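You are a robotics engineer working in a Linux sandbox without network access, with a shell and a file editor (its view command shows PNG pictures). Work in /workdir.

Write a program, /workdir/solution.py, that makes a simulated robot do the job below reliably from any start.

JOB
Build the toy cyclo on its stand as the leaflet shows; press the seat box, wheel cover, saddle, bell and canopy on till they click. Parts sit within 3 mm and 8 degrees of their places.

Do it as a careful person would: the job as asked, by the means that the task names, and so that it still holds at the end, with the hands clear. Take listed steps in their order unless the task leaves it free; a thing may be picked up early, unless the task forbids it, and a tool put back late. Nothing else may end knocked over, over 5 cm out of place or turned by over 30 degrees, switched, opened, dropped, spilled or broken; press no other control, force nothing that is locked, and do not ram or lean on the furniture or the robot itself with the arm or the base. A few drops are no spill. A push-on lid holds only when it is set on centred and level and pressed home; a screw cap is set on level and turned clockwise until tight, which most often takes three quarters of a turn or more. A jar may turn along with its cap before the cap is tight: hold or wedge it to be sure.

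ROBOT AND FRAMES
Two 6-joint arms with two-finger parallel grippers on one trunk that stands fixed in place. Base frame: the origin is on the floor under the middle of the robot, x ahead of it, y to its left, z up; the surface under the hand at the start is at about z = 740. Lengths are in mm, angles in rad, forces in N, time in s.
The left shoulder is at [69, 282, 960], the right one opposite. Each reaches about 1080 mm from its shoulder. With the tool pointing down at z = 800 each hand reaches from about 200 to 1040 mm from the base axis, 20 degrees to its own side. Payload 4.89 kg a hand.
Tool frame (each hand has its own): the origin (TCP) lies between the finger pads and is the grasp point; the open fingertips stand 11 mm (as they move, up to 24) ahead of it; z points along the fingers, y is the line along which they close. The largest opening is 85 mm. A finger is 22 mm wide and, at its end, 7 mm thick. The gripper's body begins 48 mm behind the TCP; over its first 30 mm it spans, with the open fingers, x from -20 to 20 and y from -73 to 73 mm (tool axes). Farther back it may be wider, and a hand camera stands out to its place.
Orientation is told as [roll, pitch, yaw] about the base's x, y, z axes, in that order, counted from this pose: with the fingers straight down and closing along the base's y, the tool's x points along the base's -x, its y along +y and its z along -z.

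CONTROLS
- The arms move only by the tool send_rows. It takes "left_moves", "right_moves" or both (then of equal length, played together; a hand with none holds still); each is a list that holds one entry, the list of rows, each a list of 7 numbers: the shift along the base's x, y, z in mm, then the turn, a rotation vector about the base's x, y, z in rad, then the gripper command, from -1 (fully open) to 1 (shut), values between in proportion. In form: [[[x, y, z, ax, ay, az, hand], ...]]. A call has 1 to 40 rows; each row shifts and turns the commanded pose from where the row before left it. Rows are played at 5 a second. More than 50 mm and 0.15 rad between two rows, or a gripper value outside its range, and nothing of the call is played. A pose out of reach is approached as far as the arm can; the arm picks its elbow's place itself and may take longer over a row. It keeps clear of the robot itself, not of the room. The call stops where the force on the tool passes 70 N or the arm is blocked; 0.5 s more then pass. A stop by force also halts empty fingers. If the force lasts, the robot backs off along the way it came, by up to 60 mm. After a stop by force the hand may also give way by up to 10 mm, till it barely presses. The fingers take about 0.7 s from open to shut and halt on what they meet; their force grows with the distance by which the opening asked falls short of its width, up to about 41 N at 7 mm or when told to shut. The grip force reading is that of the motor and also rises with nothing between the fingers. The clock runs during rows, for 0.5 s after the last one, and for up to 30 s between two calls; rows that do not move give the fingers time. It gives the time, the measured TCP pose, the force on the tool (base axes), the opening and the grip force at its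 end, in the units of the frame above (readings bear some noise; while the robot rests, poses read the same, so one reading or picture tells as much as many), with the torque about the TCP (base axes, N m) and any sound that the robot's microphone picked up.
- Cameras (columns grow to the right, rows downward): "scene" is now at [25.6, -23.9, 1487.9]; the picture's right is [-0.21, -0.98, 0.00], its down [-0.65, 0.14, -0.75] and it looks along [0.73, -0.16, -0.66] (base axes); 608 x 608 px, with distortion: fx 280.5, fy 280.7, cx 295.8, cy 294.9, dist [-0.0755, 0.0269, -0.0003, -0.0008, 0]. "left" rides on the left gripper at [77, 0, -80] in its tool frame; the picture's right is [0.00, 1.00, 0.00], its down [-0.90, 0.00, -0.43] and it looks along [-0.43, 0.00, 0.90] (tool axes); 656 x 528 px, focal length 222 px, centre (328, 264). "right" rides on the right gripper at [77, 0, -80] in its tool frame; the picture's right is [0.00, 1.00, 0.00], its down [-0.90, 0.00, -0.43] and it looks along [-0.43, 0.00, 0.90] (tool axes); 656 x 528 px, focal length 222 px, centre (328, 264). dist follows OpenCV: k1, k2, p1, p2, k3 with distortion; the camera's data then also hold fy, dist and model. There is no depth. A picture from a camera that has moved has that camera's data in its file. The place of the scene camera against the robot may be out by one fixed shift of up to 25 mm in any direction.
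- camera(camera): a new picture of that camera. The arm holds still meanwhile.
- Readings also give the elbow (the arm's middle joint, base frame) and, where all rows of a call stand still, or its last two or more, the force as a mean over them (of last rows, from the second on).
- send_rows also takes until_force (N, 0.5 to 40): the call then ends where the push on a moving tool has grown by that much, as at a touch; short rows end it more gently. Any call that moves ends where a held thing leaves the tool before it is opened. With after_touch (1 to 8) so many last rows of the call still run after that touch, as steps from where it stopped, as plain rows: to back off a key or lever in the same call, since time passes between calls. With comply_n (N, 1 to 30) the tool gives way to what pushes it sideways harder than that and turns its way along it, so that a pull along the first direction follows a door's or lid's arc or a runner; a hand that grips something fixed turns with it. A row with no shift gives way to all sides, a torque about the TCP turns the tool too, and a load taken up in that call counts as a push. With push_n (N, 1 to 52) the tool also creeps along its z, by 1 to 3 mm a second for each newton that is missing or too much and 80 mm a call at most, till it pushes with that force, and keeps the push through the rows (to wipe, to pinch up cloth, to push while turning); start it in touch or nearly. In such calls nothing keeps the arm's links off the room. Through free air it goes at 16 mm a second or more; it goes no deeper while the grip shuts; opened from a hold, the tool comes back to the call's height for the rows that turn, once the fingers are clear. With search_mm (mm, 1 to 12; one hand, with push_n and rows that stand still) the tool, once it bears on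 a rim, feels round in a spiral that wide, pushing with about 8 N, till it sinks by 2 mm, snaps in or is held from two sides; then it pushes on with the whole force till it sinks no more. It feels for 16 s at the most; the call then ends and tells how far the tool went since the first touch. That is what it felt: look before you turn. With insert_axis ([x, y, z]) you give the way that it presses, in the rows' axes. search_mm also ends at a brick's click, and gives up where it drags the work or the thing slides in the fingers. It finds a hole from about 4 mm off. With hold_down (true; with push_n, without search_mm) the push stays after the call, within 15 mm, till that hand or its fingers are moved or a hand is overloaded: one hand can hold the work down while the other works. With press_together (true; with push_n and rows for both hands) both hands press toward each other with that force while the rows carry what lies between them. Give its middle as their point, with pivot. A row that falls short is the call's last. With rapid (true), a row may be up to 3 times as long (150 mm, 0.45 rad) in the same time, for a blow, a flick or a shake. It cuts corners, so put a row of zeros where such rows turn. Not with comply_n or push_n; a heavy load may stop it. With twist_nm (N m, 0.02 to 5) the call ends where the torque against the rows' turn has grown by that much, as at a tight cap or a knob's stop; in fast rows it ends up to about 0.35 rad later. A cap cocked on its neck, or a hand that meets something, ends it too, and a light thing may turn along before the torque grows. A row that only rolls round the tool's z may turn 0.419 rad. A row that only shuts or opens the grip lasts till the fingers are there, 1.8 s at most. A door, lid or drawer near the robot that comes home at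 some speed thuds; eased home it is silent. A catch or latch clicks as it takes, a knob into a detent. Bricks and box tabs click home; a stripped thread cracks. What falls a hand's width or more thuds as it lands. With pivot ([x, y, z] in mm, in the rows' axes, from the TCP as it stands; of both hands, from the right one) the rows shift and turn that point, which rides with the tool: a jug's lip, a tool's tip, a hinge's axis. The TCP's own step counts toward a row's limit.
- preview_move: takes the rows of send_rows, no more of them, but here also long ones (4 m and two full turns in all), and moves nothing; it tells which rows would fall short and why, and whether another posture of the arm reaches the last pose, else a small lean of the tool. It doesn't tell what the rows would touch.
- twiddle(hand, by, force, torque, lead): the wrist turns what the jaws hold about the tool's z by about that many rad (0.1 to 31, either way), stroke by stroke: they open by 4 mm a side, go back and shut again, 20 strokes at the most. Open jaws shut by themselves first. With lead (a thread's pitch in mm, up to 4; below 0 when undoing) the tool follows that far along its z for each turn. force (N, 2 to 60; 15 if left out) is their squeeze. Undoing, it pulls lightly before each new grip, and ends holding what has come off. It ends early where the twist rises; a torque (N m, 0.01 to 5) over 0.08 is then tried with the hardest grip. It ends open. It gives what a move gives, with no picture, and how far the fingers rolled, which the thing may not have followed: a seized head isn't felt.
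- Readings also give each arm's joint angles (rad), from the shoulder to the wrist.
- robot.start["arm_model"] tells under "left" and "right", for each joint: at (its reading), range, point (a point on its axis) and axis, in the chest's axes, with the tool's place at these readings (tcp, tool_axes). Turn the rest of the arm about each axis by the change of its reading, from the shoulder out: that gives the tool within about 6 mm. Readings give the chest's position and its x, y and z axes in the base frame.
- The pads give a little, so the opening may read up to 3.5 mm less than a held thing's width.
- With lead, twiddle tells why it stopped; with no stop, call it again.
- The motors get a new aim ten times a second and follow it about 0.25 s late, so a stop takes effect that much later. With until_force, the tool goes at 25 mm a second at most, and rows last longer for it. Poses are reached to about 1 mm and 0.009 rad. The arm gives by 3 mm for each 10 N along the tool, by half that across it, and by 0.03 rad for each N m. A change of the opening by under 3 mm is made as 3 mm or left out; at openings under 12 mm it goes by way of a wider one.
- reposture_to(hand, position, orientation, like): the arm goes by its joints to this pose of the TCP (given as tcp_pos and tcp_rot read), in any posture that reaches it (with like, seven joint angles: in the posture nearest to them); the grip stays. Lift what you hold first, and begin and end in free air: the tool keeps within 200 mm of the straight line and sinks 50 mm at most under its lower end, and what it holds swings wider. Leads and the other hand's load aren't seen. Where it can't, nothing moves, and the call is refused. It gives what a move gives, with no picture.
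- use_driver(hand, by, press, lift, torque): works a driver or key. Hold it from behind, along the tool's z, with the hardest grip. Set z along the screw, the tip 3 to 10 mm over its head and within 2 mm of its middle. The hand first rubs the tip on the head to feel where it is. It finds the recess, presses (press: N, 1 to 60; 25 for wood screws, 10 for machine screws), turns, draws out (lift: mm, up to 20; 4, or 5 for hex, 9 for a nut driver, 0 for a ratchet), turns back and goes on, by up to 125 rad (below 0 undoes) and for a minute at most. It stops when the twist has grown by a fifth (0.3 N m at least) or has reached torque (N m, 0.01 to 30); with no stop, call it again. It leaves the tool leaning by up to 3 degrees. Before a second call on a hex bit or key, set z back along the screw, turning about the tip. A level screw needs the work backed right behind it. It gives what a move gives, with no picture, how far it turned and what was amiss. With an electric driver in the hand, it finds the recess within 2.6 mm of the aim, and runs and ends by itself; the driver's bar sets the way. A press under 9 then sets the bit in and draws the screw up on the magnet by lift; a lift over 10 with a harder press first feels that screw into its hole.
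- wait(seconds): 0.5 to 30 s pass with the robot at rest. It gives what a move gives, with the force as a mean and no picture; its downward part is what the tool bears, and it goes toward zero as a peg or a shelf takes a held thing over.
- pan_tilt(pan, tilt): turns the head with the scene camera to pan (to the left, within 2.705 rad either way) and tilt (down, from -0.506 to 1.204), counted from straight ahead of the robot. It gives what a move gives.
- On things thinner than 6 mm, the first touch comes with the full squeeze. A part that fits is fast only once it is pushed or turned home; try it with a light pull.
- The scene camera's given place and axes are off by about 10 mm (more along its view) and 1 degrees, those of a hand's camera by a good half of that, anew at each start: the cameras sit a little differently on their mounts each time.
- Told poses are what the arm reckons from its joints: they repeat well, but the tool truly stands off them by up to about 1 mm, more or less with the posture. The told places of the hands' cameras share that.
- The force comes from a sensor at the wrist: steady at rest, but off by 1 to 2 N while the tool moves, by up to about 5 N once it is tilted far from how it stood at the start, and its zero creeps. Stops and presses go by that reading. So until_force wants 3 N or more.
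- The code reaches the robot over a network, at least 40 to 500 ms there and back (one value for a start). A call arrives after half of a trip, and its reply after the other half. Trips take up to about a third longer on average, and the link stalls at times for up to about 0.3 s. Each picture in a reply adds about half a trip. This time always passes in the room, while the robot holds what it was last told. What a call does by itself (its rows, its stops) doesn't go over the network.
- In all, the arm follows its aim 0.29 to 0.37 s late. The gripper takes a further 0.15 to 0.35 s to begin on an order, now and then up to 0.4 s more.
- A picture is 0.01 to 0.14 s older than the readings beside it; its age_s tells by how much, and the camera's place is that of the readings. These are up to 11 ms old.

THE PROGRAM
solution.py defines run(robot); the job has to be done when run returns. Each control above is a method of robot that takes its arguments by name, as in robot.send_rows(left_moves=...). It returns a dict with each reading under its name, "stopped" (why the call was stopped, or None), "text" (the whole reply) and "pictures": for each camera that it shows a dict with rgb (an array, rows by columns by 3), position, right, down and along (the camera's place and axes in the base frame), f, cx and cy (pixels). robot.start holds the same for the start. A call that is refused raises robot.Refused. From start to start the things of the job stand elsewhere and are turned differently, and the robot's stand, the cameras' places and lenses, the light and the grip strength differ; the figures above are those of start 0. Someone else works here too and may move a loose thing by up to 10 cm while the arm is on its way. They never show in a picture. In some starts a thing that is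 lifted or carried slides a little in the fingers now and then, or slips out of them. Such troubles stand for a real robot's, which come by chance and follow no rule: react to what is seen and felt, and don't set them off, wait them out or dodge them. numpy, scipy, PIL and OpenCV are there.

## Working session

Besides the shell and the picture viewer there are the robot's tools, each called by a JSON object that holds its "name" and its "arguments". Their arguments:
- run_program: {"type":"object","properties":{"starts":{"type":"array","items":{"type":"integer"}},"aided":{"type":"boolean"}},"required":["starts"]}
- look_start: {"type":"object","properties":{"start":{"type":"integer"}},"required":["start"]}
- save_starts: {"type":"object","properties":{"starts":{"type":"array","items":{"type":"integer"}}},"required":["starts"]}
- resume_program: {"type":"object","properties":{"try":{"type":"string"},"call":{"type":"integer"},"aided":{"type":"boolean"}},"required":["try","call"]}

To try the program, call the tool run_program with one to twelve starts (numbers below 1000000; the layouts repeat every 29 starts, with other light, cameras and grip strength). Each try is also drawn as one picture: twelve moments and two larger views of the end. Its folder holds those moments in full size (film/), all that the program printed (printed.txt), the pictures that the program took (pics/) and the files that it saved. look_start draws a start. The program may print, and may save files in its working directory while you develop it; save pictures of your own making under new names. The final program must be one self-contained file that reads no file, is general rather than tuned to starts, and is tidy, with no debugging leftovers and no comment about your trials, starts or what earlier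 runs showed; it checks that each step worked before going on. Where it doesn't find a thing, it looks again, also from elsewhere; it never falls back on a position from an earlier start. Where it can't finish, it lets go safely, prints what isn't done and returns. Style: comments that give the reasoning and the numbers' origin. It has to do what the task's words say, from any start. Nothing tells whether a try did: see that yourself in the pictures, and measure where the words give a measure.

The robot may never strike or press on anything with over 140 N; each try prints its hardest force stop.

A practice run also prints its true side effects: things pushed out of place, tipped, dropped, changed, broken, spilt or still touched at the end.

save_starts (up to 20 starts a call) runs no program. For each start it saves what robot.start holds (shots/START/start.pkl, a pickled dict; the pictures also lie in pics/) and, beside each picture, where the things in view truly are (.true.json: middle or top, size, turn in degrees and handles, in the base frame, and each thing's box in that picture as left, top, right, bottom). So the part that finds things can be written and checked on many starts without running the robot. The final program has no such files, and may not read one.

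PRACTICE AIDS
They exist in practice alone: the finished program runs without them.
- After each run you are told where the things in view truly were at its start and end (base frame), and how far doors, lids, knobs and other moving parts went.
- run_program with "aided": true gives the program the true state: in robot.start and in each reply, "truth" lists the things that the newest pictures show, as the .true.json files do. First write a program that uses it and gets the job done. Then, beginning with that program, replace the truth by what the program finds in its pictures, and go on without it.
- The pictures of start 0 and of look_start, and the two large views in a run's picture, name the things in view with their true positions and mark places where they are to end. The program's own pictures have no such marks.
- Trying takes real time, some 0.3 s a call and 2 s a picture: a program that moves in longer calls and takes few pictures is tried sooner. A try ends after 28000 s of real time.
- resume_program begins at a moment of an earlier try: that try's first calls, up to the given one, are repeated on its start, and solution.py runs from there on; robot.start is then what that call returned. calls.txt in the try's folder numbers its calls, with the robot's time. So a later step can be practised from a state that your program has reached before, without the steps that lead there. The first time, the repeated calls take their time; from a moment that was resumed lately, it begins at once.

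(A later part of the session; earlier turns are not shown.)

{"name": "run_program", "arguments": {"starts": [133,134,135,136,137,138,139,140], "aided": false}}

```text
start 133: the program ran to its end; ended at 815 s after 353 calls; force stops 0; side effects: none; picture: runs/051_start133/film.png
truly, at the start (base frame, mm): cyclo frame middle [545.0, 63.0, 753.0], turned -175.0 degrees; front wheel pair middle [715.0, 224.0, 786.0], turned -90.0 degrees; pedal crank middle [525.0, 226.0, 786.0], turned -90.0 degrees; single wheel middle [610.0, 226.0, 786.0], turned -90.0 degrees; footrest middle [709.0, -404.0, 760.0], turned 27.0 degrees; handlebar middle [504.0, -475.0, 784.0], turned -100.0 degrees; seat pad middle [685.0, -206.0, 748.0], turned 56.0 degrees; backrest middle [655.0, -581.0, 784.0], turned -142.0 degrees; seat box middle [442.0, -324.0, 759.0], turned 13.0 degrees; wheel cover middle [775.0, -245.0, 761.0], turned -86.0 degrees; saddle middle [542.0, -573.0, 753.0], turned -98.0 degrees; bell middle [500.0, -521.0, 748.0], turned -80.0 degrees; canopy middle [726.0, -95.0, 749.0], turned 47.0 degrees
truly, at the end (base frame, mm): cyclo frame middle [570.0, -144.0, 797.0], turned -90.0 degrees; front wheel pair middle [570.0, -68.0, 795.0], turned -90.0 degrees; pedal crank middle [569.0, -173.0, 795.0], turned -90.0 degrees; single wheel middle [570.0, -262.0, 795.0], turned -90.0 degrees; footrest middle [569.0, -6.0, 820.0], turned -91.0 degrees; handlebar middle [570.0, -130.0, 844.0], turned -90.0 degrees; seat pad middle [569.0, -62.0, 837.0], turned 0.0 degrees; backrest middle [569.0, -94.0, 873.0], turned -91.0 degrees; seat box middle [570.0, -70.0, 819.0], turned -90.0 degrees; wheel cover middle [570.0, -263.0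, 821.0], turned 90.0 degrees; saddle middle [570.0, -171.0, 834.0], turned -90.0 degrees; bell middle [570.0, -130.0, 888.0], turned -29.0 degrees; canopy middle [570.0, -63.0, 918.0], turned -91.0 degrees
 812.1 0.3 -0.1 0.5 74.3
308 right 0 0 -0.148 -0.308 0.757 653.2 -583.1 813.2 0.7 -0.2 0.7 74.3
309 right 0 0 0.0 0.0 0.0 653.1 -583.3 813.3 0.8 -0.2 0.4 54.1
310 right 0 0 0.0 0.0 29.0 653.1 -583.3 842.3 0.4 -0.5 -0.3 54.1
311 right 0 0 -83.492 486.087 140.418 569.1 -97.1 983.2 0.4 -0.3 0.0 54.1
312 right 0 0 0.0 0.0 -40.0 569.5 -97.0 943.3 0.5 0.1 0.4 54.1
314 right 0 0 0.094 -0.359 20.496 569.5 -97.1 963.7 0.7 -0.2 -0.2 54.1
315 right 0 0 0.094 -0.259 -24.904 569.7 -98.2 939.1 0.6 0.4 0.1 54.1
317 right 0 0 0.015 0.65 -0.078 570.0 -97.4 939.0 0.4 0.1 0.1 54.1
318 right 1 0 -0.285 -0.15 -15.978 569.6 -97.3 931.4 0.8 -0.4 0.1 54.1
319 right 0 0 0.115 -0.25 -8.378 569.6 -97.1 923.2 1.0 0.2 0.0 54.1
320 right 0 0 0.0 0.0 0.0 569.7 -97.1 923.2 0.7 0.1 0.5 74.1
321 right 0 0 -0.104 0.0 70.0 569.5 -97.3 993.2 1.0 0.0 0.1 74.1
323 right 0 0 0.0 0.0 0.0 569.5 -97.3 992.9 0.9 0.1 0.0 74.1
324 right 0 0 177.23 23.806 -159.019 746.9 -73.0 834.1 1.0 -0.4 0.3 74.1
326 right 0 0 -0.194 -0.396 -20.249 746.4 -73.9 813.8 1.2 0.2 0.8 74.1
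327 right 0 0 0.279 0.53 -49.949 746.7 -72.9 763.9 0.8 0.3 0.4 74.1
329 right 0 0 0.0 0.0 0.0 746.7 -72.8 764.2 0.5 0.4 0.5 54.1
330 right 0 0 0.0 0.0 29.0 746.6 -72.9 793.2 0.6 0.2 -0.2 54.1
331 right 0 0 -71.613 -4.774 200.52 675.2 -77.7 994.4 1.0 0.3 0.0 54.1
332 right 0 0 -105.422 -15.551 -26.581 569.8 -93.3 967.7 0.7 0.2 0.6 54.1
334 right 0 0 -0.24 -0.277 0.027 569.8 -93.4 967.8 0.9 0.1 0.9 54.1
335 right 0 0 -0.24 -0.177 -22.073 569.6 -93.2 946.3 0.7 0.1 0.6 54.1
337 right 0 0 0.248 -0.225 -0.448 569.6 -93.2 945.1 0.6 -0.1 0.1 54.1
338 right 0 0 0.248 -0.225 -11.448 569.3 -93.7 934.1 1.0 0.1 0.5 54.1
339 right 0 1 0.0 0.0 0.0 569.8 -93.1 933.3 1.4 -0.9 7.3 54.1
340 right 0 1 0.0 0.0 0.0 570.0 -93.2 933.1 0.8 -0.5 13.2 54.1
341 right 0 1 0.0 0.0 0.0 570.1 -93.3 933.0 0.3 -0.5 15.4 54.1
342 right 0 1 0.0 0.0 0.0 570.1 -93.3 932.0 -1.7 -0.1 22.0 54.1
343 right 0 1 0.0 0.0 0.0 570.0 -93.2 932.1 0.8 -0.3 4.6 54.1
344 right 0 0 -0.458 0.363 -0.004 569.4 -92.9 932.3 1.4 -0.9 5.6 54.1
345 right 0 0 0.0 0.0 0.0 569.4 -92.9 932.3 0.7 -0.2 0.7 74.1
346 right 0 0 -0.104 0.0 70.0 569.0 -93.5 1000.2 0.5 -0.4 0.3 74.1
348 right 0 0 0.0 0.0 0.0 568.8 -93.3 1000.3 0.7 -0.7 0.2 85.1
349 right 0 0 -39.129 -44.734 -6.094 529.6 -137.6 994.9 0.8 0.1 0.5 85.1
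351 right 0 0 79.67 -6.079 -0.694 609.6 -143.9 993.6 0.4 0.3 0.1 85.1
353 right 0 0 -209.6 -346.1 66.4 399.6 -489.7 1060.3 1.0 0.0 0.2 85.1
The cyclo is built.
calls 353 sim 815s real 833s off: []

start 134: the program ran to its end; ended at 780 s after 351 calls; force stops 0; side effects: none; picture: runs/051_start134/film.png
truly, at the start (base frame, mm): cyclo frame middle [485.0, 64.0, 753.0], turned -150.0 degrees; front wheel pair middle [815.0, 275.0, 786.0], turned -90.0 degrees; pedal crank middle [625.0, 276.0, 786.0], turned -90.0 degrees; single wheel middle [710.0, 276.0, 786.0], turned -90.0 degrees; footrest middle [778.0, 132.0, 760.0], turned -10.0 degrees; handlebar middle [803.0, -437.0, 784.0], turned -88.0 degrees; seat pad middle [879.0, -49.0, 748.0], turned 165.0 degrees; backrest middle [760.0, -304.0, 784.0], turned -84.0 degrees; seat box middle [660.0, -606.0, 759.0], turned 52.0 degrees; wheel cover middle [511.0, -278.0, 761.0], turned -155.0 degrees; saddle middle [743.0, -382.0, 753.0], turned -88.0 degrees; bell middle [891.0, -338.0, 748.0], turned 9.0 degrees; canopy middle [862.0, -252.0, 749.0], turned 96.0 degrees
truly, at the end (base frame, mm): cyclo frame middle [670.0, -95.0, 797.0], turned -90.0 degrees; front wheel pair middle [670.0, -19.0, 795.0], turned -90.0 degrees; pedal crank middle [671.0, -123.0, 795.0], turned -90.0 degrees; single wheel middle [670.0, -213.0, 795.0], turned -90.0 degrees; footrest middle [670.0, 43.0, 820.0], turned -90.0 degrees; handlebar middle [671.0, -80.0, 844.0], turned -90.0 degrees; seat pad middle [670.0, -12.0, 837.0], turned 90.0 degrees; backrest middle [671.0, -45.0, 873.0], turned -91.0 degrees; seat box middle [670.0, -20.0, 819.0], turned -90.0 degrees; wheel cover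 middle [670.0, -213.0, 821.0], turned 90.0 degrees; saddle middle [670.0, -121.0, 834.0], turned -90.0 degrees; bell middle [671.0, -80.0, 888.0], turned -6.0 degrees; canopy middle [671.0, -13.0, 918.0], turned -91.0 degrees
4.4
305 right 0 0 89.813 -226.741 -91.464 759.8 -306.3 882.5 -0.2 0.2 -0.5 74.4
307 right 0 0 0.467 -0.402 -19.381 760.8 -306.4 863.6 -0.2 -0.7 -0.5 74.4
308 right 0 0 -0.49 -0.297 -50.481 760.7 -306.6 812.7 -1.2 -0.1 -0.7 74.4
310 right 0 0 0.0 0.0 0.0 760.7 -306.5 812.7 -0.5 -0.6 -0.4 54.1
311 right 0 0 0.0 0.0 29.0 760.3 -306.4 841.4 -0.8 -0.4 -1.6 54.1
312 right 0 0 -90.013 260.095 100.314 670.4 -47.0 942.6 -0.7 -0.3 -1.0 54.1
314 right 0 0 0.0 0.331 -0.652 670.4 -47.2 941.4 -0.3 0.4 -1.1 54.1
315 right 0 0 0.0 0.531 -27.452 670.9 -46.2 914.4 -0.4 0.2 -1.1 54.1
317 right 0 0 -0.292 -0.978 -0.093 669.9 -47.0 914.1 -0.7 -0.2 -1.2 54.1
318 right 0 0 0.708 -0.178 -12.793 670.7 -47.4 901.5 -1.1 0.6 -0.2 54.1
319 right 0 0 0.0 0.0 0.0 671.1 -47.4 901.6 -0.2 0.6 -0.4 73.6
320 right 0 0 -0.031 -0.0 70.0 670.9 -47.6 971.9 -0.5 -0.2 -1.0 73.9
322 right 0 0 0.0 0.0 0.0 671.0 -47.5 971.7 -0.5 -0.6 -1.1 73.9
323 right 0 0 188.249 -174.979 -137.845 859.7 -222.1 833.6 0.6 -0.3 -0.7 73.9
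325 right 0 0 -0.499 -0.111 -19.805 858.7 -222.2 813.7 -0.2 -0.6 -0.2 73.9
326 right 0 0 0.441 -0.017 -49.904 859.2 -222.1 763.5 -0.1 -0.5 -1.1 73.6
328 right 0 0 0.0 0.0 0.0 858.4 -222.1 763.7 -0.4 -0.1 -1.0 54.1
329 right 0 0 0.0 0.0 29.0 858.8 -222.3 792.9 -0.1 0.3 -0.5 54.1
330 right 0 0 -87.427 104.928 197.022 771.5 -117.5 988.9 -0.3 -0.2 -0.7 54.1
331 right 0 0 -101.1 74.415 -23.308 670.6 -43.7 966.1 -0.6 -0.6 -0.5 54.1
333 right 0 0 -0.329 0.583 0.869 669.9 -42.4 966.9 -0.6 -0.2 0.0 54.1
334 right 0 0 0.371 -0.717 -21.931 670.7 -43.6 944.7 -0.2 -0.6 -0.7 54.1
336 right 0 0 -0.179 0.416 0.55 670.0 -42.5 945.0 -0.5 -0.1 -0.9 54.1
337 right 0 0 0.521 -0.684 -11.95 670.8 -43.4 933.5 -0.7 -0.7 -0.7 54.1
338 right 0 1 0.0 0.0 0.0 671.1 -43.1 933.0 -1.9 -0.7 9.1 54.1
339 right 0 1 0.0 0.0 0.0 671.4 -43.4 932.6 -2.7 -0.7 13.3 54.1
340 right 0 1 0.0 0.0 0.0 671.4 -43.5 931.9 -3.6 0.1 15.2 54.1
341 right 0 1 0.0 0.0 0.0 671.0 -43.5 931.9 -1.4 0.6 3.6 54.1
342 right 0 0 -0.767 0.914 -0.013 670.7 -43.4 931.8 0.3 -1.0 3.6 54.1
343 right 0 0 0.0 0.0 0.0 670.7 -43.4 931.8 -0.7 -0.4 -0.4 73.9
344 right 0 0 -0.031 -0.0 70.0 670.3 -43.0 999.4 -0.5 -0.3 -0.9 73.9
346 right 0 0 0.0 0.0 0.0 670.3 -43.0 999.1 -0.6 -0.2 -0.8 85.1
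347 right 0 0 -39.979 -44.814 -4.963 630.4 -87.9 994.5 -0.5 0.2 0.0 85.1
349 right 0 0 79.521 -5.559 -0.363 709.9 -93.7 993.7 -1.6 -0.7 -1.0 85.1
351 right 0 0 -309.9 -396.3 66.3 399.8 -490.0 1059.9 0.2 -0.4 -0.5 85.1
The cyclo is built.
calls 351 sim 780s real 793s off: []

start 135: the program ran to its end; ended at 920 s after 368 calls; force stops 0; side effects: none; picture: runs/051_start135/film.png
truly, at the start (base frame, mm): cyclo frame middle [425.0, 137.0, 753.0], turned 12.0 degrees; front wheel pair middle [715.0, 324.0, 786.0], turned -90.0 degrees; pedal crank middle [525.0, 326.0, 786.0], turned -90.0 degrees; single wheel middle [610.0, 326.0, 786.0], turned -90.0 degrees; footrest middle [869.0, -384.0, 760.0], turned -115.0 degrees; handlebar middle [681.0, -296.0, 784.0], turned -61.0 degrees; seat pad middle [425.0, -232.0, 748.0], turned 137.0 degrees; backrest middle [738.0, -446.0, 784.0], turned 151.0 degrees; seat box middle [598.0, -483.0, 759.0], turned -126.0 degrees; wheel cover middle [370.0, -83.0, 761.0], turned 173.0 degrees; saddle middle [525.0, -319.0, 753.0], turned 23.0 degrees; bell middle [647.0, -135.0, 748.0], turned -10.0 degrees; canopy middle [682.0, 93.0, 749.0], turned 77.0 degrees
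truly, at the end (base frame, mm): cyclo frame middle [570.0, -44.0, 797.0], turned -90.0 degrees; front wheel pair middle [570.0, 33.0, 795.0], turned -90.0 degrees; pedal crank middle [570.0, -73.0, 795.0], turned -90.0 degrees; single wheel middle [570.0, -163.0, 795.0], turned -90.0 degrees; footrest middle [570.0, 93.0, 820.0], turned -90.0 degrees; handlebar middle [570.0, -30.0, 844.0], turned 90.0 degrees; seat pad middle [570.0, 38.0, 837.0], turned -90.0 degrees; backrest middle [570.0, 6.0, 873.0], turned -92.0 degrees; seat box middle [570.0, 30.0, 819.0], turned -91.0 degrees; wheel cover middle [569.0, -163.0, 821.0], turned 90.0 degrees; saddle middle [570.0, -71.0, 834.0], turned -90.0 degrees; bell middle [570.0, -30.0, 888.0], turned 84.0 degrees; canopy middle [571.0, 38.0, 918.0], turned -92.0 degrees
322 right 0 0 -135.672 242.507 -20.04 570.0 3.9 981.6 -0.1 -0.3 0.3 53.8
323 right 0 0 0.0 0.0 -40.0 570.4 3.9 941.9 0.0 -0.1 0.2 53.8
325 right 0 0 -0.763 -0.889 -0.084 569.1 3.1 942.2 0.1 -0.3 0.6 53.8
326 right 0 0 0.537 -0.089 -28.384 570.1 3.1 913.4 0.3 -0.1 0.0 53.8
328 right 0 0 -0.377 -0.226 0.947 569.9 3.0 914.1 0.2 0.0 -0.1 53.8
329 right 1 0 -0.177 -0.126 -12.753 569.5 3.2 909.3 -0.6 -0.2 0.4 53.8
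330 right 0 0 0.223 -0.326 -7.953 569.4 2.8 902.4 -0.3 0.9 0.7 53.8
331 right 0 0 0.0 0.0 0.0 569.4 2.8 902.4 -0.1 0.2 0.7 73.7
332 right 0 0 0.009 0.0 70.0 569.5 2.4 971.8 -0.4 -0.4 0.0 73.7
334 right 0 0 -169.5 -492.4 88.2 400.6 -489.4 1059.8 0.2 0.2 0.1 73.7
335 left 0 0 0.0 0.0 0.0 400.2 489.8 1060.7 0.0 0.4 0.9 68.2
336 left 0 0 289.06 -367.384 -223.193 689.0 122.7 837.2 0.1 0.5 0.9 68.2
338 left 0 0 1.351 -0.521 -19.677 690.8 121.9 817.8 -0.5 0.3 1.0 68.2
339 left 0 0 -0.441 0.277 -50.277 690.9 121.4 766.8 -0.5 0.4 1.2 68.2
341 left 0 0 -0.47 1.005 0.778 690.0 123.2 768.0 0.3 0.6 0.7 68.2
342 left 0 0 0.0 0.0 0.0 690.0 122.8 767.7 0.3 0.3 1.0 53.8
343 left 0 0 0.0 0.0 29.0 689.9 123.2 796.9 -0.2 0.7 0.5 53.8
344 left 0 0 -64.513 -70.179 194.141 626.0 52.5 990.0 0.6 0.4 0.9 53.8
345 left 0 0 -55.181 -45.988 -20.398 570.4 6.6 970.2 -0.1 0.2 1.0 53.8
347 left 0 0 0.199 -0.834 0.643 570.3 5.7 970.2 0.4 0.6 0.7 53.8
348 left 0 0 0.299 0.066 -21.357 570.3 5.7 948.9 -0.2 0.7 0.8 53.8
350 left 0 0 0.144 -0.144 -0.001 571.3 5.3 949.2 0.2 0.5 0.8 53.8
351 left 1 0 -0.856 0.256 -12.501 570.6 5.4 943.9 -0.1 0.2 2.2 53.8
352 left 0 0 -0.156 0.156 -7.201 570.6 5.2 937.4 -0.3 0.3 2.4 53.8
353 left 0 1 0.0 0.0 0.0 570.7 5.1 937.3 -0.7 0.7 7.4 53.8
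354 left 0 1 0.0 0.0 0.0 570.9 5.6 937.2 -1.8 -0.1 11.8 53.8
355 left 0 1 0.0 0.0 0.0 571.0 5.1 937.1 -2.2 0.3 15.9 53.8
356 left 0 1 0.0 0.0 0.0 571.0 4.8 936.0 -3.1 1.2 20.5 53.8
357 left 0 1 0.0 0.0 0.0 570.9 5.1 936.1 -0.4 -0.3 3.7 53.8
358 left 0 0 -0.801 1.051 -0.022 570.1 6.6 936.0 0.8 -2.8 3.9 53.8
359 left 0 0 0.0 0.0 0.0 570.1 6.8 936.0 0.3 0.2 0.8 74.1
360 left 0 0 0.009 0.0 70.0 569.6 6.4 1004.5 -0.2 0.4 0.7 74.1
362 left 0 0 -169.6 483.6 55.5 400.0 490.6 1060.1 0.3 -0.2 1.0 74.1
363 right 0 0 0.0 0.0 0.0 400.7 -489.3 1059.9 -0.1 0.1 0.4 85.0
364 right 0 0 129.512 451.56 -65.917 529.9 -38.2 993.5 0.0 0.2 0.5 85.0
366 right 0 0 79.911 -5.185 0.483 610.4 -43.7 994.3 -0.6 0.2 0.2 85.0
368 right 0 0 -210.4 -446.3 65.7 399.4 -489.7 1059.9 0.2 0.2 0.0 85.0
The cyclo is built.
calls 368 sim 919s real 925s off: []

start 136: the program ran to its end; ended at 768 s after 351 calls; force stops 0; side effects: none; picture: runs/051_start136/film.png
truly, at the start (base frame, mm): cyclo frame middle [774.0, 222.0, 753.0], turned -1.0 degrees; front wheel pair middle [815.0, 325.0, 786.0], turned -90.0 degrees; pedal crank middle [625.0, 326.0, 786.0], turned -90.0 degrees; single wheel middle [710.0, 326.0, 786.0], turned -90.0 degrees; footrest middle [822.0, -316.0, 760.0], turned -152.0 degrees; handlebar middle [654.0, -391.0, 784.0], turned -96.0 degrees; seat pad middle [538.0, -468.0, 748.0], turned -92.0 degrees; backrest middle [613.0, -264.0, 784.0], turned -83.0 degrees; seat box middle [809.0, -96.0, 759.0], turned -87.0 degrees; wheel cover middle [565.0, -145.0, 761.0], turned -79.0 degrees; saddle middle [764.0, -466.0, 753.0], turned 120.0 degrees; bell middle [942.0, -413.0, 748.0], turned 39.0 degrees; canopy middle [543.0, 102.0, 749.0],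 turned -2.0 degrees
truly, at the end (base frame, mm): cyclo frame middle [670.0, -44.0, 797.0], turned -90.0 degrees; front wheel pair middle [669.0, 32.0, 795.0], turned -90.0 degrees; pedal crank middle [670.0, -73.0, 795.0], turned -90.0 degrees; single wheel middle [670.0, -162.0, 795.0], turned -90.0 degrees; footrest middle [670.0, 93.0, 820.0], turned -91.0 degrees; handlebar middle [670.0, -30.0, 844.0], turned 90.0 degrees; seat pad middle [670.0, 38.0, 836.0], turned -90.0 degrees; backrest middle [670.0, 6.0, 872.0], turned -91.0 degrees; seat box middle [670.0, 30.0, 819.0], turned -90.0 degrees; wheel cover middle [669.0, -163.0, 821.0], turned -90.0 degrees; saddle middle [670.0, -71.0, 834.0], turned -90.0 degrees; bell middle [670.0, -30.0, 888.0], turned -95.0 degrees; canopy middle [671.0, 37.0, 918.0], turned -91.0 degrees
736 613.2 -266.1 863.1 -0.4 0.3 -0.1 74.4
305 right 0 0 0.313 0.203 -50.036 613.9 -265.9 813.5 -0.6 -0.1 -0.2 74.4
307 right 0 0 -0.637 0.031 -0.496 612.5 -266.0 813.6 -0.3 0.2 0.2 74.4
308 right 0 0 0.0 0.0 0.0 612.6 -266.0 813.2 0.0 0.8 0.5 54.0
309 right 0 0 0.0 0.0 29.0 612.7 -265.9 841.9 -0.9 0.5 -0.9 54.0
310 right 0 0 57.283 269.493 100.357 670.3 3.6 943.5 -1.2 0.2 -0.3 54.0
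312 right 0 0 -0.412 -0.133 -0.286 670.4 3.6 943.0 -1.1 0.5 -0.3 54.0
313 right 0 0 -0.512 -0.133 -27.786 669.7 3.9 914.5 -0.7 0.0 -0.2 54.0
315 right 0 0 0.289 -0.352 -0.084 669.8 3.0 914.3 -0.8 0.2 -0.5 54.0
316 right 0 0 0.189 0.548 -12.884 669.9 3.8 901.9 -0.7 0.5 -0.2 54.0
317 right 0 0 0.0 0.0 0.0 669.9 3.8 901.9 -0.6 0.6 0.1 73.6
318 right 0 0 -0.076 -0.0 70.0 669.7 3.6 972.0 -0.5 0.1 -0.7 74.0
320 right 0 0 -269.7 -493.6 88.0 399.7 -489.4 1060.1 -0.6 0.5 -0.1 73.6
321 left 0 0 0.0 0.0 0.0 399.6 489.3 1060.6 -0.4 -0.2 0.2 74.0
322 left 0 0 173.374 -387.936 -222.836 573.0 101.4 837.3 -0.2 0.1 0.2 74.0
324 left 0 0 0.452 -0.14 -19.517 573.3 101.2 818.0 -0.2 0.0 0.0 74.0
325 left 0 0 0.151 0.046 -50.217 573.3 101.2 767.2 -0.2 0.0 0.2 74.0
327 left 0 0 0.0 0.0 0.0 573.2 101.2 767.2 -0.1 -0.1 0.3 54.0
328 left 0 0 0.0 0.0 29.0 573.2 101.2 796.2 -0.3 -0.3 -0.1 54.0
329 left 0 0 96.745 -93.327 173.688 670.1 7.5 969.4 -0.5 -0.2 0.1 54.0
331 left 0 0 0.238 -0.826 0.897 670.8 6.7 970.4 -0.3 0.2 -0.2 54.0
332 left 0 0 -0.462 -0.026 -22.103 670.7 6.7 948.5 -0.4 -0.1 0.0 54.0
334 left 0 0 -0.376 0.0 -0.048 669.7 6.9 948.9 -0.5 0.2 0.1 54.0
335 left 0 0 0.624 -0.2 -12.648 670.2 6.7 936.7 -0.3 -0.2 0.9 54.0
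336 left 0 1 0.0 0.0 0.0 670.3 6.5 936.5 -1.1 0.0 7.9 54.0
337 left 0 1 0.0 0.0 0.0 670.5 6.6 936.5 -2.0 0.1 12.1 54.0
338 left 0 1 0.0 0.0 0.0 670.9 6.1 936.2 -2.5 0.3 15.6 54.0
339 left 0 1 0.0 0.0 0.0 670.9 6.3 935.0 -3.9 1.4 21.5 54.0
340 left 0 1 0.0 0.0 0.0 670.8 6.6 935.0 -1.3 0.1 4.2 54.0
341 left 0 0 -0.787 0.694 -0.042 670.4 7.2 935.1 0.4 -0.9 3.9 54.0
342 left 0 0 0.0 0.0 0.0 669.9 7.4 932.8 -0.2 -0.2 0.1 74.0
343 left 0 0 -0.076 -0.0 70.0 669.6 7.5 1003.4 -0.4 -0.2 0.1 74.0
345 left 0 0 -269.6 482.5 56.6 400.3 489.5 1059.6 0.0 -0.3 0.3 74.0
346 right 0 0 0.0 0.0 0.0 399.8 -489.4 1060.1 -0.5 0.8 -0.5 85.2
347 right 0 0 230.264 451.957 -66.042 630.2 -38.0 994.0 -1.0 0.8 0.2 85.2
349 right 0 0 79.463 -5.088 0.058 708.9 -42.4 993.6 -1.3 0.7 0.4 85.2
351 right 0 0 -308.9 -447.6 66.4 400.8 -490.3 1060.3 -0.2 0.6 0.6 85.2
The cyclo is built.
calls 351 sim 768s real 793s off: []

start 137: the program ran to its end; ended at 966 s after 360 calls; force stops 0; side effects: none; picture: runs/051_start137/film.png
truly, at the start (base frame, mm): cyclo frame middle [571.0, 41.0, 753.0], turned 43.0 degrees; front wheel pair middle [865.0, 274.0, 786.0], turned -90.0 degrees; pedal crank middle [675.0, 276.0, 786.0], turned -90.0 degrees; single wheel middle [760.0, 276.0, 786.0], turned -90.0 degrees; footrest middle [767.0, -377.0, 760.0], turned 87.0 degrees; handlebar middle [711.0, -519.0, 784.0], turned -62.0 degrees; seat pad middle [890.0, -363.0, 748.0], turned 8.0 degrees; backrest middle [562.0, -388.0, 784.0], turned 106.0 degrees; seat box middle [880.0, -195.0, 759.0], turned -12.0 degrees; wheel cover middle [663.0, -353.0, 761.0], turned 148.0 degrees; saddle middle [617.0, -206.0, 753.0], turned -28.0 degrees; bell middle [887.0, -464.0, 748.0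], turned 48.0 degrees; canopy middle [868.0, -72.0, 749.0], turned 54.0 degrees
truly, at the end (base frame, mm): cyclo frame middle [720.0, -95.0, 797.0], turned -90.0 degrees; front wheel pair middle [721.0, -19.0, 795.0], turned -90.0 degrees; pedal crank middle [720.0, -124.0, 795.0], turned -90.0 degrees; single wheel middle [719.0, -214.0, 795.0], turned -90.0 degrees; footrest middle [720.0, 42.0, 820.0], turned -90.0 degrees; handlebar middle [720.0, -81.0, 844.0], turned -90.0 degrees; seat pad middle [720.0, -13.0, 836.0], turned -90.0 degrees; backrest middle [720.0, -45.0, 872.0], turned -91.0 degrees; seat box middle [720.0, -20.0, 819.0], turned -90.0 degrees; wheel cover middle [719.0, -213.0, 821.0], turned 90.0 degrees; saddle middle [720.0, -121.0, 834.0], turned -90.0 degrees; bell middle [720.0, -81.0, 888.0], turned -27.0 degrees; canopy middle [721.0, -13.0, 917.0], turned -92.0 degrees
3 0.4 0.3 74.5
315 right 0 0 0.0 0.0 0.0 561.0 -385.7 813.0 -0.4 0.4 0.5 54.1
316 right 0 0 0.0 0.0 29.0 560.5 -385.6 841.9 -0.4 0.5 -0.5 54.1
317 right 0 0 116.167 148.152 178.001 676.9 -238.0 1020.9 -0.4 0.4 -0.3 54.1
318 right 0 0 43.416 190.725 -77.798 719.9 -46.7 943.1 -0.3 0.8 0.1 54.1
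320 right 0 0 0.401 -0.772 -1.301 720.9 -48.1 941.8 -0.4 0.5 0.0 54.1
321 right 0 0 -0.599 0.628 -28.001 720.3 -46.9 913.9 -0.4 0.6 0.1 54.1
323 right 0 0 0.09 -0.904 0.472 719.9 -48.2 914.5 -0.2 0.4 0.0 54.1
324 right 0 0 0.49 0.396 -13.128 720.6 -47.6 901.4 -0.5 0.7 0.3 54.1
325 right 0 0 0.0 0.0 0.0 720.6 -47.6 901.4 0.0 0.4 0.4 73.4
326 right 0 0 -0.029 -0.0 70.0 720.9 -47.8 970.6 0.1 0.5 0.0 73.4
328 right 0 0 0.0 0.0 0.0 721.0 -47.7 970.6 -0.1 0.4 0.2 73.4
329 right 0 0 164.803 -0.45 -136.694 885.6 -48.6 834.9 -0.4 0.5 0.7 73.4
331 right 0 0 0.206 1.035 -21.012 885.9 -47.5 812.4 -0.4 0.3 0.2 73.4
332 right 0 0 -0.14 -0.031 -48.512 886.2 -47.7 764.8 -0.3 0.1 0.9 73.4
334 right 0 0 -0.524 0.044 -0.944 885.2 -47.4 763.3 -0.2 0.5 0.7 73.4
335 right 0 0 0.0 0.0 0.0 885.3 -47.5 763.5 -0.1 0.6 0.8 54.1
336 right 0 0 0.0 0.0 29.0 885.3 -47.7 792.8 -0.4 0.4 -0.1 54.1
337 right 0 0 -81.505 -1.924 198.832 804.0 -50.2 991.1 0.1 0.2 0.3 54.1
338 right 0 0 -83.726 6.688 -25.232 720.1 -43.2 965.7 -0.1 0.4 0.6 54.1
340 right 0 0 0.651 -1.112 1.293 721.5 -44.4 966.8 -0.3 0.5 0.0 54.1
341 right 0 0 -0.749 0.088 -21.807 720.7 -44.1 944.7 -0.4 0.7 0.6 54.1
343 right 0 0 0.09 -0.384 0.322 720.9 -44.1 944.5 -0.2 0.3 0.4 54.1
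344 right 0 0 -0.11 -0.384 -11.678 721.0 -44.2 933.1 -0.3 0.3 0.3 54.1
345 right 0 1 0.0 0.0 0.0 721.3 -43.9 932.9 -1.7 0.2 8.3 54.1
346 right 0 1 0.0 0.0 0.0 720.9 -44.1 932.8 -0.3 0.2 11.7 54.1
347 right 0 1 0.0 0.0 0.0 721.2 -43.8 932.7 -2.0 0.1 15.9 54.1
348 right 0 1 0.0 0.0 0.0 721.3 -44.2 932.6 -3.0 0.3 21.2 54.1
349 right 0 1 0.0 0.0 0.0 720.8 -43.8 927.8 -3.5 0.8 25.1 54.1
350 right 0 1 0.0 0.0 0.0 720.8 -44.1 927.9 -0.6 2.2 4.5 54.1
351 right 0 0 -0.326 0.215 0.255 720.6 -43.7 928.0 1.7 2.8 3.8 54.1
352 right 0 0 0.0 0.0 0.0 720.4 -43.8 927.9 -0.4 0.2 0.6 74.1
353 right 0 0 -0.029 -0.0 70.0 720.1 -44.5 996.0 0.0 0.3 0.2 74.1
355 right 0 0 0.0 0.0 0.0 720.0 -44.5 996.1 -0.2 0.4 0.6 84.7
356 right 0 0 -39.879 -43.506 -1.922 680.4 -87.7 994.9 -0.3 0.4 0.6 84.7
358 right 0 0 79.321 -5.951 -0.722 759.7 -94.1 993.9 -0.4 0.5 0.6 84.7
360 right 0 0 -359.7 -395.9 66.1 399.9 -489.8 1059.3 -0.1 0.3 0.2 84.7
The cyclo is built.
calls 360 sim 966s real 1003s off: []

start 138: the program ran to its end; ended at 994 s after 420 calls; force stops 0; side effects: none; picture: runs/051_start138/film.png
truly, at the start (base frame, mm): cyclo frame middle [925.0, 169.0, 753.0], turned 4.0 degrees; front wheel pair middle [965.0, 274.0, 786.0], turned -90.0 degrees; pedal crank middle [775.0, 276.0, 786.0], turned -90.0 degrees; single wheel middle [860.0, 276.0, 786.0], turned -90.0 degrees; footrest middle [648.0, -122.0, 760.0], turned 83.0 degrees; handlebar middle [810.0, -507.0, 784.0], turned -109.0 degrees; seat pad middle [743.0, -345.0, 748.0], turned -25.0 degrees; backrest middle [611.0, -198.0, 784.0], turned -1.0 degrees; seat box middle [939.0, -355.0, 759.0], turned 65.0 degrees; wheel cover middle [928.0, -212.0, 761.0], turned -95.0 degrees; saddle middle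 [931.0, -494.0, 753.0], turned 147.0 degrees; bell middle [985.0, -269.0, 748.0], turned 175.0 degrees; canopy middle [934.0, 5.0, 749.0], turned 177.0 degrees
truly, at the end (base frame, mm): cyclo frame middle [820.0, -95.0, 797.0], turned -90.0 degrees; front wheel pair middle [820.0, -19.0, 795.0], turned -91.0 degrees; pedal crank middle [820.0, -124.0, 795.0], turned 90.0 degrees; single wheel middle [819.0, -213.0, 795.0], turned 90.0 degrees; footrest middle [820.0, 42.0, 820.0], turned -90.0 degrees; handlebar middle [820.0, -80.0, 844.0], turned 90.0 degrees; seat pad middle [821.0, -13.0, 836.0], turned -90.0 degrees; backrest middle [820.0, -44.0, 872.0], turned -91.0 degrees; seat box middle [820.0, -20.0, 819.0], turned -90.0 degrees; wheel cover middle [819.0, -213.0, 821.0], turned -90.0 degrees; saddle middle [820.0, -121.0, 834.0], turned -91.0 degrees; bell middle [820.0, -80.0, 888.0], turned -108.0 degrees; canopy middle [821.0, -12.0, 917.0], turned -91.0 degrees
4.3
375 right 0 0 -0.198 0.576 -0.572 614.0 -198.5 813.4 -0.1 -0.3 1.0 74.3
376 right 0 0 0.0 0.0 0.0 614.0 -198.5 813.5 -0.3 -1.0 4.3 54.0
377 right 0 0 0.0 0.0 29.0 613.0 -198.6 842.2 -0.1 -0.6 -0.5 54.0
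378 right 0 0 207.635 151.396 140.224 821.4 -47.3 982.7 0.2 -0.5 0.1 54.0
379 right 0 0 0.0 0.0 -40.0 821.8 -47.4 942.4 -0.1 -0.5 0.3 54.0
381 right 0 0 -1.286 -0.933 0.259 820.4 -48.2 942.8 -0.1 -0.6 0.2 54.0
382 right 0 0 0.114 -0.133 -28.141 820.4 -47.9 914.7 -0.3 -0.6 0.6 54.0
384 right 0 0 0.203 -0.533 -0.015 820.4 -49.0 914.8 -0.1 -0.5 0.0 54.0
385 right 0 0 0.203 0.567 -13.115 820.6 -48.0 901.8 -0.3 -0.3 0.9 54.0
386 right 0 0 0.0 0.0 0.0 820.6 -48.0 901.8 -0.2 -0.3 0.6 73.5
387 right 0 0 -0.019 0.0 70.0 820.0 -48.0 971.7 -0.4 -0.7 0.1 73.5
389 right 0 0 0.0 0.0 0.0 820.0 -48.0 971.6 -0.5 -0.7 0.2 73.5
390 right 0 0 -140.0 53.0 -138.034 680.2 5.4 833.4 -0.1 -0.7 0.4 73.5
392 right 0 0 -0.843 -0.956 -19.818 679.5 4.7 814.0 0.0 -0.3 0.6 73.5
393 right 0 0 -0.143 -0.256 -50.418 679.3 4.6 763.4 0.1 -0.4 0.5 73.5
395 right 0 0 0.0 0.0 0.0 679.3 4.6 763.5 -0.3 -0.7 0.7 54.0
396 right 0 0 0.0 0.0 29.0 679.5 4.3 792.1 0.0 -0.7 0.0 54.0
397 right 0 0 79.771 -18.892 197.98 758.8 -14.7 990.3 -0.4 -0.3 0.1 54.0
398 right 0 0 61.36 -28.661 -23.453 820.5 -43.4 967.1 -0.4 -0.1 0.5 54.0
400 right 0 0 0.102 -0.872 0.337 820.3 -43.5 966.7 -0.1 -0.1 0.4 54.0
401 right 0 0 0.302 -0.772 -21.263 820.9 -44.3 946.1 -0.3 0.0 0.6 54.0
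403 right 0 0 -0.412 0.344 -0.606 820.6 -44.3 944.8 -0.3 -0.4 0.2 54.0
404 right 0 0 -0.112 0.344 -11.506 820.3 -44.5 933.9 -0.2 -0.2 0.5 54.0
405 right 0 1 0.0 0.0 0.0 820.2 -44.1 932.6 -0.8 -0.7 7.7 54.0
406 right 0 1 0.0 0.0 0.0 820.5 -44.0 932.5 -1.0 -0.7 12.6 54.0
407 right 0 1 0.0 0.0 0.0 820.5 -43.9 932.4 -1.6 -0.7 16.1 54.0
408 right 0 1 0.0 0.0 0.0 820.6 -43.9 932.3 -2.1 -0.5 21.4 54.0
409 right 0 1 0.0 0.0 0.0 820.5 -43.5 928.3 -2.3 0.9 25.2 54.0
410 right 0 1 0.0 0.0 0.0 820.6 -43.7 928.4 -0.3 1.5 3.9 54.0
411 right 0 0 -0.429 0.338 0.249 820.1 -43.3 928.4 1.3 1.5 3.2 54.0
412 right 0 0 0.0 0.0 0.0 820.3 -44.5 926.5 -0.6 -0.2 0.4 73.9
413 right 0 0 -0.019 0.0 70.0 820.4 -44.5 996.7 -0.1 -0.3 -0.3 73.9
415 right 0 0 0.0 0.0 0.0 820.2 -44.5 996.9 -0.2 -0.2 -0.2 84.8
416 right 0 0 -39.593 -43.54 -2.685 780.0 -87.2 994.3 -0.2 -0.1 0.4 84.8
418 right 0 0 80.207 -6.485 -0.085 860.4 -94.0 994.0 -0.6 0.0 0.0 84.8
420 right 0 0 -460.4 -396.0 66.0 400.3 -490.0 1059.4 0.1 -0.3 0.2 84.8
The cyclo is built.
calls 420 sim 994s real 989s off: []

start 139: the program ran to its end; ended at 1005 s after 442 calls; force stops 0; side effects: none; picture: runs/051_start139/film.png
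truly, at the start (base frame, mm): cyclo frame middle [551.0, 203.0, 753.0], turned 18.0 degrees; front wheel pair middle [765.0, 374.0, 786.0], turned -90.0 degrees; pedal crank middle [575.0, 376.0, 786.0], turned -90.0 degrees; single wheel middle [660.0, 376.0, 786.0], turned -90.0 degrees; footrest middle [766.0, -102.0, 760.0], turned 104.0 degrees; handlebar middle [610.0, -263.0, 784.0], turned -108.0 degrees; seat pad middle [620.0, -421.0, 748.0], turned 0.0 degrees; backrest middle [799.0, -331.0, 784.0], turned -141.0 degrees; seat box middle [467.0, -376.0, 759.0], turned 109.0 degrees; wheel cover middle [497.0, -142.0, 761.0], turned 76.0 degrees; saddle middle [426.0, -267.0, 753.0], turned -78.0 degrees; bell middle [699.0, -327.0, 748.0], turned 54.0 degrees; canopy middle [752.0, 185.0, 749.0], turned 92.0 degrees
truly, at the end (base frame, mm): cyclo frame middle [620.0, 5.0, 797.0], turned -90.0 degrees; front wheel pair middle [621.0, 82.0, 795.0], turned -90.0 degrees; pedal crank middle [620.0, -24.0, 795.0], turned -90.0 degrees; single wheel middle [619.0, -114.0, 795.0], turned -91.0 degrees; footrest middle [620.0, 143.0, 820.0], turned -90.0 degrees; handlebar middle [620.0, 19.0, 844.0], turned -91.0 degrees; seat pad middle [620.0, 88.0, 837.0], turned -90.0 degrees; backrest middle [620.0, 55.0, 873.0], turned -92.0 degrees; seat box middle [620.0, 80.0, 819.0], turned -90.0 degrees; wheel cover middle [619.0, -113.0, 821.0], turned 90.0 degrees; saddle middle [620.0, -21.0, 834.0], turned -91.0 degrees; bell middle [620.0, 19.0, 888.0], turned 1.0 degrees; canopy middle [621.0, 87.0, 918.0], turned -92.0 degrees
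31.4 -50.9 813.2 -0.5 -0.6 0.3 74.5
397 left 0 0 -1.054 0.389 0.023 430.1 -49.8 812.9 0.1 -0.8 -0.2 74.5
398 left 0 0 0.0 0.0 0.0 430.1 -49.8 813.1 0.2 -1.1 -0.1 54.0
399 left 0 0 0.0 0.0 29.0 430.0 -49.9 841.9 -0.7 -0.5 -0.6 54.0
400 left 0 0 189.617 103.432 100.334 619.1 53.6 942.5 -0.1 0.2 -0.1 54.0
402 left 0 0 1.481 -0.568 0.637 621.4 53.2 943.2 -0.1 0.0 -0.6 54.0
403 left 0 0 -0.819 -0.168 -28.063 620.7 52.6 915.2 0.0 -0.4 0.0 54.0
405 left 0 0 0.279 0.563 -0.749 620.2 53.7 914.1 -0.3 -0.1 -0.3 54.0
406 left 1 0 0.779 -0.537 -12.649 620.3 53.3 909.8 -0.3 0.5 -1.0 54.0
407 left 0 0 0.679 -0.137 -8.349 620.6 53.3 902.5 -1.5 0.0 0.2 54.0
408 left 0 0 0.0 0.0 0.0 621.7 53.0 902.5 -0.1 -0.1 0.1 73.5
409 left 0 0 -0.157 0.0 70.0 621.4 53.2 972.1 -0.3 -0.3 -0.3 73.5
411 left 0 0 0.0 0.0 0.0 621.4 53.2 972.0 -0.6 -0.4 -0.3 73.5
412 left 0 0 129.231 162.264 -137.794 750.6 215.4 834.3 -0.8 0.0 -0.1 73.5
414 left 0 0 0.538 0.204 -20.094 750.9 215.1 813.4 0.0 -0.8 0.0 73.5
415 left 0 0 0.239 0.504 -49.194 751.3 216.1 765.5 -0.2 -1.0 0.2 73.5
417 left 0 0 0.232 -0.315 -1.301 751.1 216.2 763.4 -0.2 -0.6 0.1 73.5
418 left 0 0 0.0 0.0 0.0 751.0 216.2 763.4 -0.4 -0.7 0.5 54.0
419 left 0 0 0.0 0.0 29.0 750.8 215.9 792.3 -0.4 -0.4 -0.4 54.0
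420 left 0 0 -62.641 -89.186 194.454 688.5 127.3 986.2 -0.6 -0.3 -0.2 54.0
421 left 0 0 -68.608 -69.928 -20.697 619.7 57.0 965.7 -0.5 -0.3 -0.2 54.0
423 left 0 0 0.82 -0.274 0.795 620.7 57.4 966.8 -0.4 -0.3 -0.2 54.0
424 left 0 0 -0.18 -0.674 -22.305 621.2 56.3 944.0 -0.6 -0.4 -0.2 54.0
426 left 0 0 -0.673 0.598 0.75 620.3 56.3 945.1 -0.4 -0.7 -0.1 54.0
427 left 0 0 0.227 0.598 -12.55 620.7 57.1 933.0 -0.1 -0.2 0.6 54.0
428 left 0 1 0.0 0.0 0.0 620.5 56.8 932.9 0.6 -0.3 8.3 54.0
429 left 0 1 0.0 0.0 0.0 620.6 56.9 932.8 0.0 -0.2 12.6 54.0
430 left 0 1 0.0 0.0 0.0 620.8 56.8 932.7 -0.1 -0.2 14.7 54.0
431 left 0 1 0.0 0.0 0.0 620.8 57.2 931.5 0.0 -0.4 20.5 54.0
432 left 0 1 0.0 0.0 0.0 620.8 57.0 931.6 0.2 -0.5 4.2 54.0
433 left 0 0 -0.539 0.488 -0.129 620.5 57.1 931.6 0.8 -2.3 3.5 54.0
434 left 0 0 0.0 0.0 0.0 620.5 57.2 931.6 -0.4 -0.2 0.8 73.9
435 left 0 0 -0.157 0.0 70.0 619.6 58.1 999.6 -0.8 -0.5 -1.0 73.9
437 left 0 0 0.0 0.0 0.0 619.7 58.1 999.6 -0.7 -0.2 -0.9 84.7
438 left 0 0 -39.965 -45.93 -5.286 579.6 11.7 993.8 -0.5 0.3 -0.4 84.7
440 left 0 0 79.735 -5.175 0.514 659.2 7.1 994.8 -0.8 -0.2 0.0 84.7
442 left 0 0 -259.2 482.9 65.2 400.6 489.5 1060.0 -0.5 -0.8 0.1 84.7
The cyclo is built.
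calls 442 sim 1004s real 1009s off: []

start 140: the program ran to its end; ended at 949 s after 386 calls; force stops 0; side effects: none; picture: runs/051_start140/film.png
truly, at the start (base frame, mm): cyclo frame middle [551.0, 155.0, 753.0], turned 172.0 degrees; front wheel pair middle [815.0, 274.0, 786.0], turned -90.0 degrees; pedal crank middle [625.0, 276.0, 786.0], turned -90.0 degrees; single wheel middle [710.0, 276.0, 786.0], turned -90.0 degrees; footrest middle [828.0, -344.0, 760.0], turned -12.0 degrees; handlebar middle [762.0, -418.0, 784.0], turned -81.0 degrees; seat pad middle [810.0, -488.0, 748.0], turned 107.0 degrees; backrest middle [483.0, -270.0, 784.0], turned 12.0 degrees; seat box middle [555.0, -171.0, 759.0], turned 80.0 degrees; wheel cover middle [731.0, -339.0, 761.0], turned 91.0 degrees; saddle middle [542.0, -501.0, 753.0], turned -1.0 degrees; bell middle [660.0, -604.0, 748.0], turned 154.0 degrees; canopy middle [794.0, -6.0, 749.0], turned -93.0 degrees
truly, at the end (base frame, mm): cyclo frame middle [670.0, -95.0, 797.0], turned -90.0 degrees; front wheel pair middle [670.0, -18.0, 795.0], turned -90.0 degrees; pedal crank middle [670.0, -123.0, 795.0], turned -90.0 degrees; single wheel middle [669.0, -213.0, 795.0], turned -91.0 degrees; footrest middle [671.0, 43.0, 820.0], turned -91.0 degrees; handlebar middle [670.0, -80.0, 844.0], turned 90.0 degrees; seat pad middle [670.0, -13.0, 837.0], turned -91.0 degrees; backrest middle [670.0, -45.0, 873.0], turned -91.0 degrees; seat box middle [670.0, -20.0, 819.0], turned -90.0 degrees; wheel cover middle [669.0, -213.0, 821.0], turned 90.0 degrees; saddle middle [670.0, -121.0, 834.0], turned -91.0 degrees; bell middle [670.0, -80.0, 888.0], turned -71.0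 degrees; canopy middle [671.0, -13.0, 918.0], turned -91.0 degrees
 669.2 -80.5 974.9 -0.5 -0.4 0.0 74.4
340 right 0 0 -183.752 -188.947 -91.767 486.2 -269.3 882.9 -0.6 -0.4 0.4 74.4
342 right 0 0 -1.208 0.02 -19.786 485.0 -269.1 863.2 -0.1 0.0 0.5 74.4
343 right 0 0 -0.01 -0.174 -50.086 485.2 -268.9 812.5 -0.5 -0.3 0.8 74.4
345 right 0 0 0.0 0.0 0.0 485.3 -268.9 812.9 -0.2 -0.6 0.9 54.0
346 right 0 0 0.0 0.0 29.0 484.8 -269.4 842.1 -0.2 -0.1 0.1 54.0
347 right 0 0 184.873 222.198 159.99 669.7 -46.5 1001.4 -0.4 -0.6 0.0 54.0
348 right 0 0 0.0 0.0 -60.0 669.6 -46.9 941.5 -0.5 0.2 0.1 54.0
350 right 0 0 0.418 -0.519 0.718 670.3 -48.2 942.4 -0.5 0.2 0.0 54.0
351 right 0 0 -0.282 0.781 -28.182 669.8 -46.9 914.2 -0.4 0.0 0.4 54.0
353 right 0 0 0.279 -0.619 0.082 669.9 -46.8 914.4 -0.5 -0.1 0.2 54.0
354 right 0 0 0.179 -0.719 -13.118 669.8 -48.0 901.0 -0.3 0.4 1.0 54.0
355 right 0 0 0.0 0.0 0.0 669.8 -48.0 901.1 -0.5 0.1 0.7 73.6
356 right 0 0 -0.071 0.0 70.0 669.3 -48.2 971.5 -0.5 -0.2 0.1 73.6
358 right 0 0 0.0 0.0 0.0 669.4 -48.2 971.2 -0.6 0.0 0.0 73.6
359 right 0 0 185.714 30.77 -137.47 856.4 -16.7 833.6 -0.8 -0.6 0.6 73.6
361 right 0 0 -1.212 -0.844 -19.868 854.4 -17.6 813.5 -0.8 -0.2 0.5 73.6
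362 right 0 0 0.783 0.056 -49.768 856.2 -17.7 763.6 -0.4 0.0 0.5 73.6
364 right 0 0 -0.794 -0.424 0.08 854.9 -17.4 763.5 -0.4 -0.1 0.8 73.6
365 right 0 0 0.0 0.0 0.0 854.7 -18.1 763.7 -0.4 -0.1 0.7 54.0
366 right 0 0 0.0 0.0 29.0 854.8 -18.0 793.1 -0.7 -0.2 -0.1 54.0
367 right 0 0 -185.156 -25.008 173.726 669.3 -42.5 965.9 -0.6 -0.2 0.2 54.0
369 right 0 0 0.419 -2.357 1.21 670.0 -45.1 966.9 -0.4 -0.6 0.5 54.0
370 right 0 0 -0.281 0.243 -21.79 669.8 -45.1 945.7 -0.8 -0.2 0.5 54.0
372 right 0 0 0.096 0.364 -0.579 669.7 -43.7 944.8 -0.8 -0.1 0.5 54.0
373 right 0 0 0.196 -1.036 -11.879 669.8 -45.0 933.1 -0.1 -0.3 1.1 54.0
374 right 0 1 0.0 0.0 0.0 670.1 -44.7 932.9 -0.9 -0.4 8.8 54.0
375 right 0 1 0.0 0.0 0.0 669.9 -44.4 931.8 -1.4 -0.3 11.1 54.0
376 right 0 1 0.0 0.0 0.0 669.9 -44.5 931.8 -0.2 0.4 3.4 54.0
377 right 0 0 -0.314 0.354 0.033 669.4 -44.2 931.8 0.9 -0.1 4.8 54.0
378 right 0 0 0.0 0.0 0.0 669.5 -44.3 931.9 -0.5 -0.2 0.5 74.0
379 right 0 0 -0.071 0.0 70.0 669.2 -44.5 1000.3 -0.5 -0.1 0.2 74.0
381 right 0 0 0.0 0.0 0.0 669.2 -44.5 1000.1 -0.6 -0.6 0.1 84.8
382 right 0 0 -39.487 -43.549 -5.862 630.2 -88.0 994.5 -0.5 -0.2 0.3 84.8
384 right 0 0 79.113 -5.694 -0.262 709.1 -94.1 994.2 -0.9 -0.2 0.6 84.8
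386 right 0 0 -309.1 -395.9 65.8 399.4 -489.6 1059.8 -0.1 0.1 0.4 84.8
The cyclo is built.
calls 386 sim 949s real 1010s off: []
```

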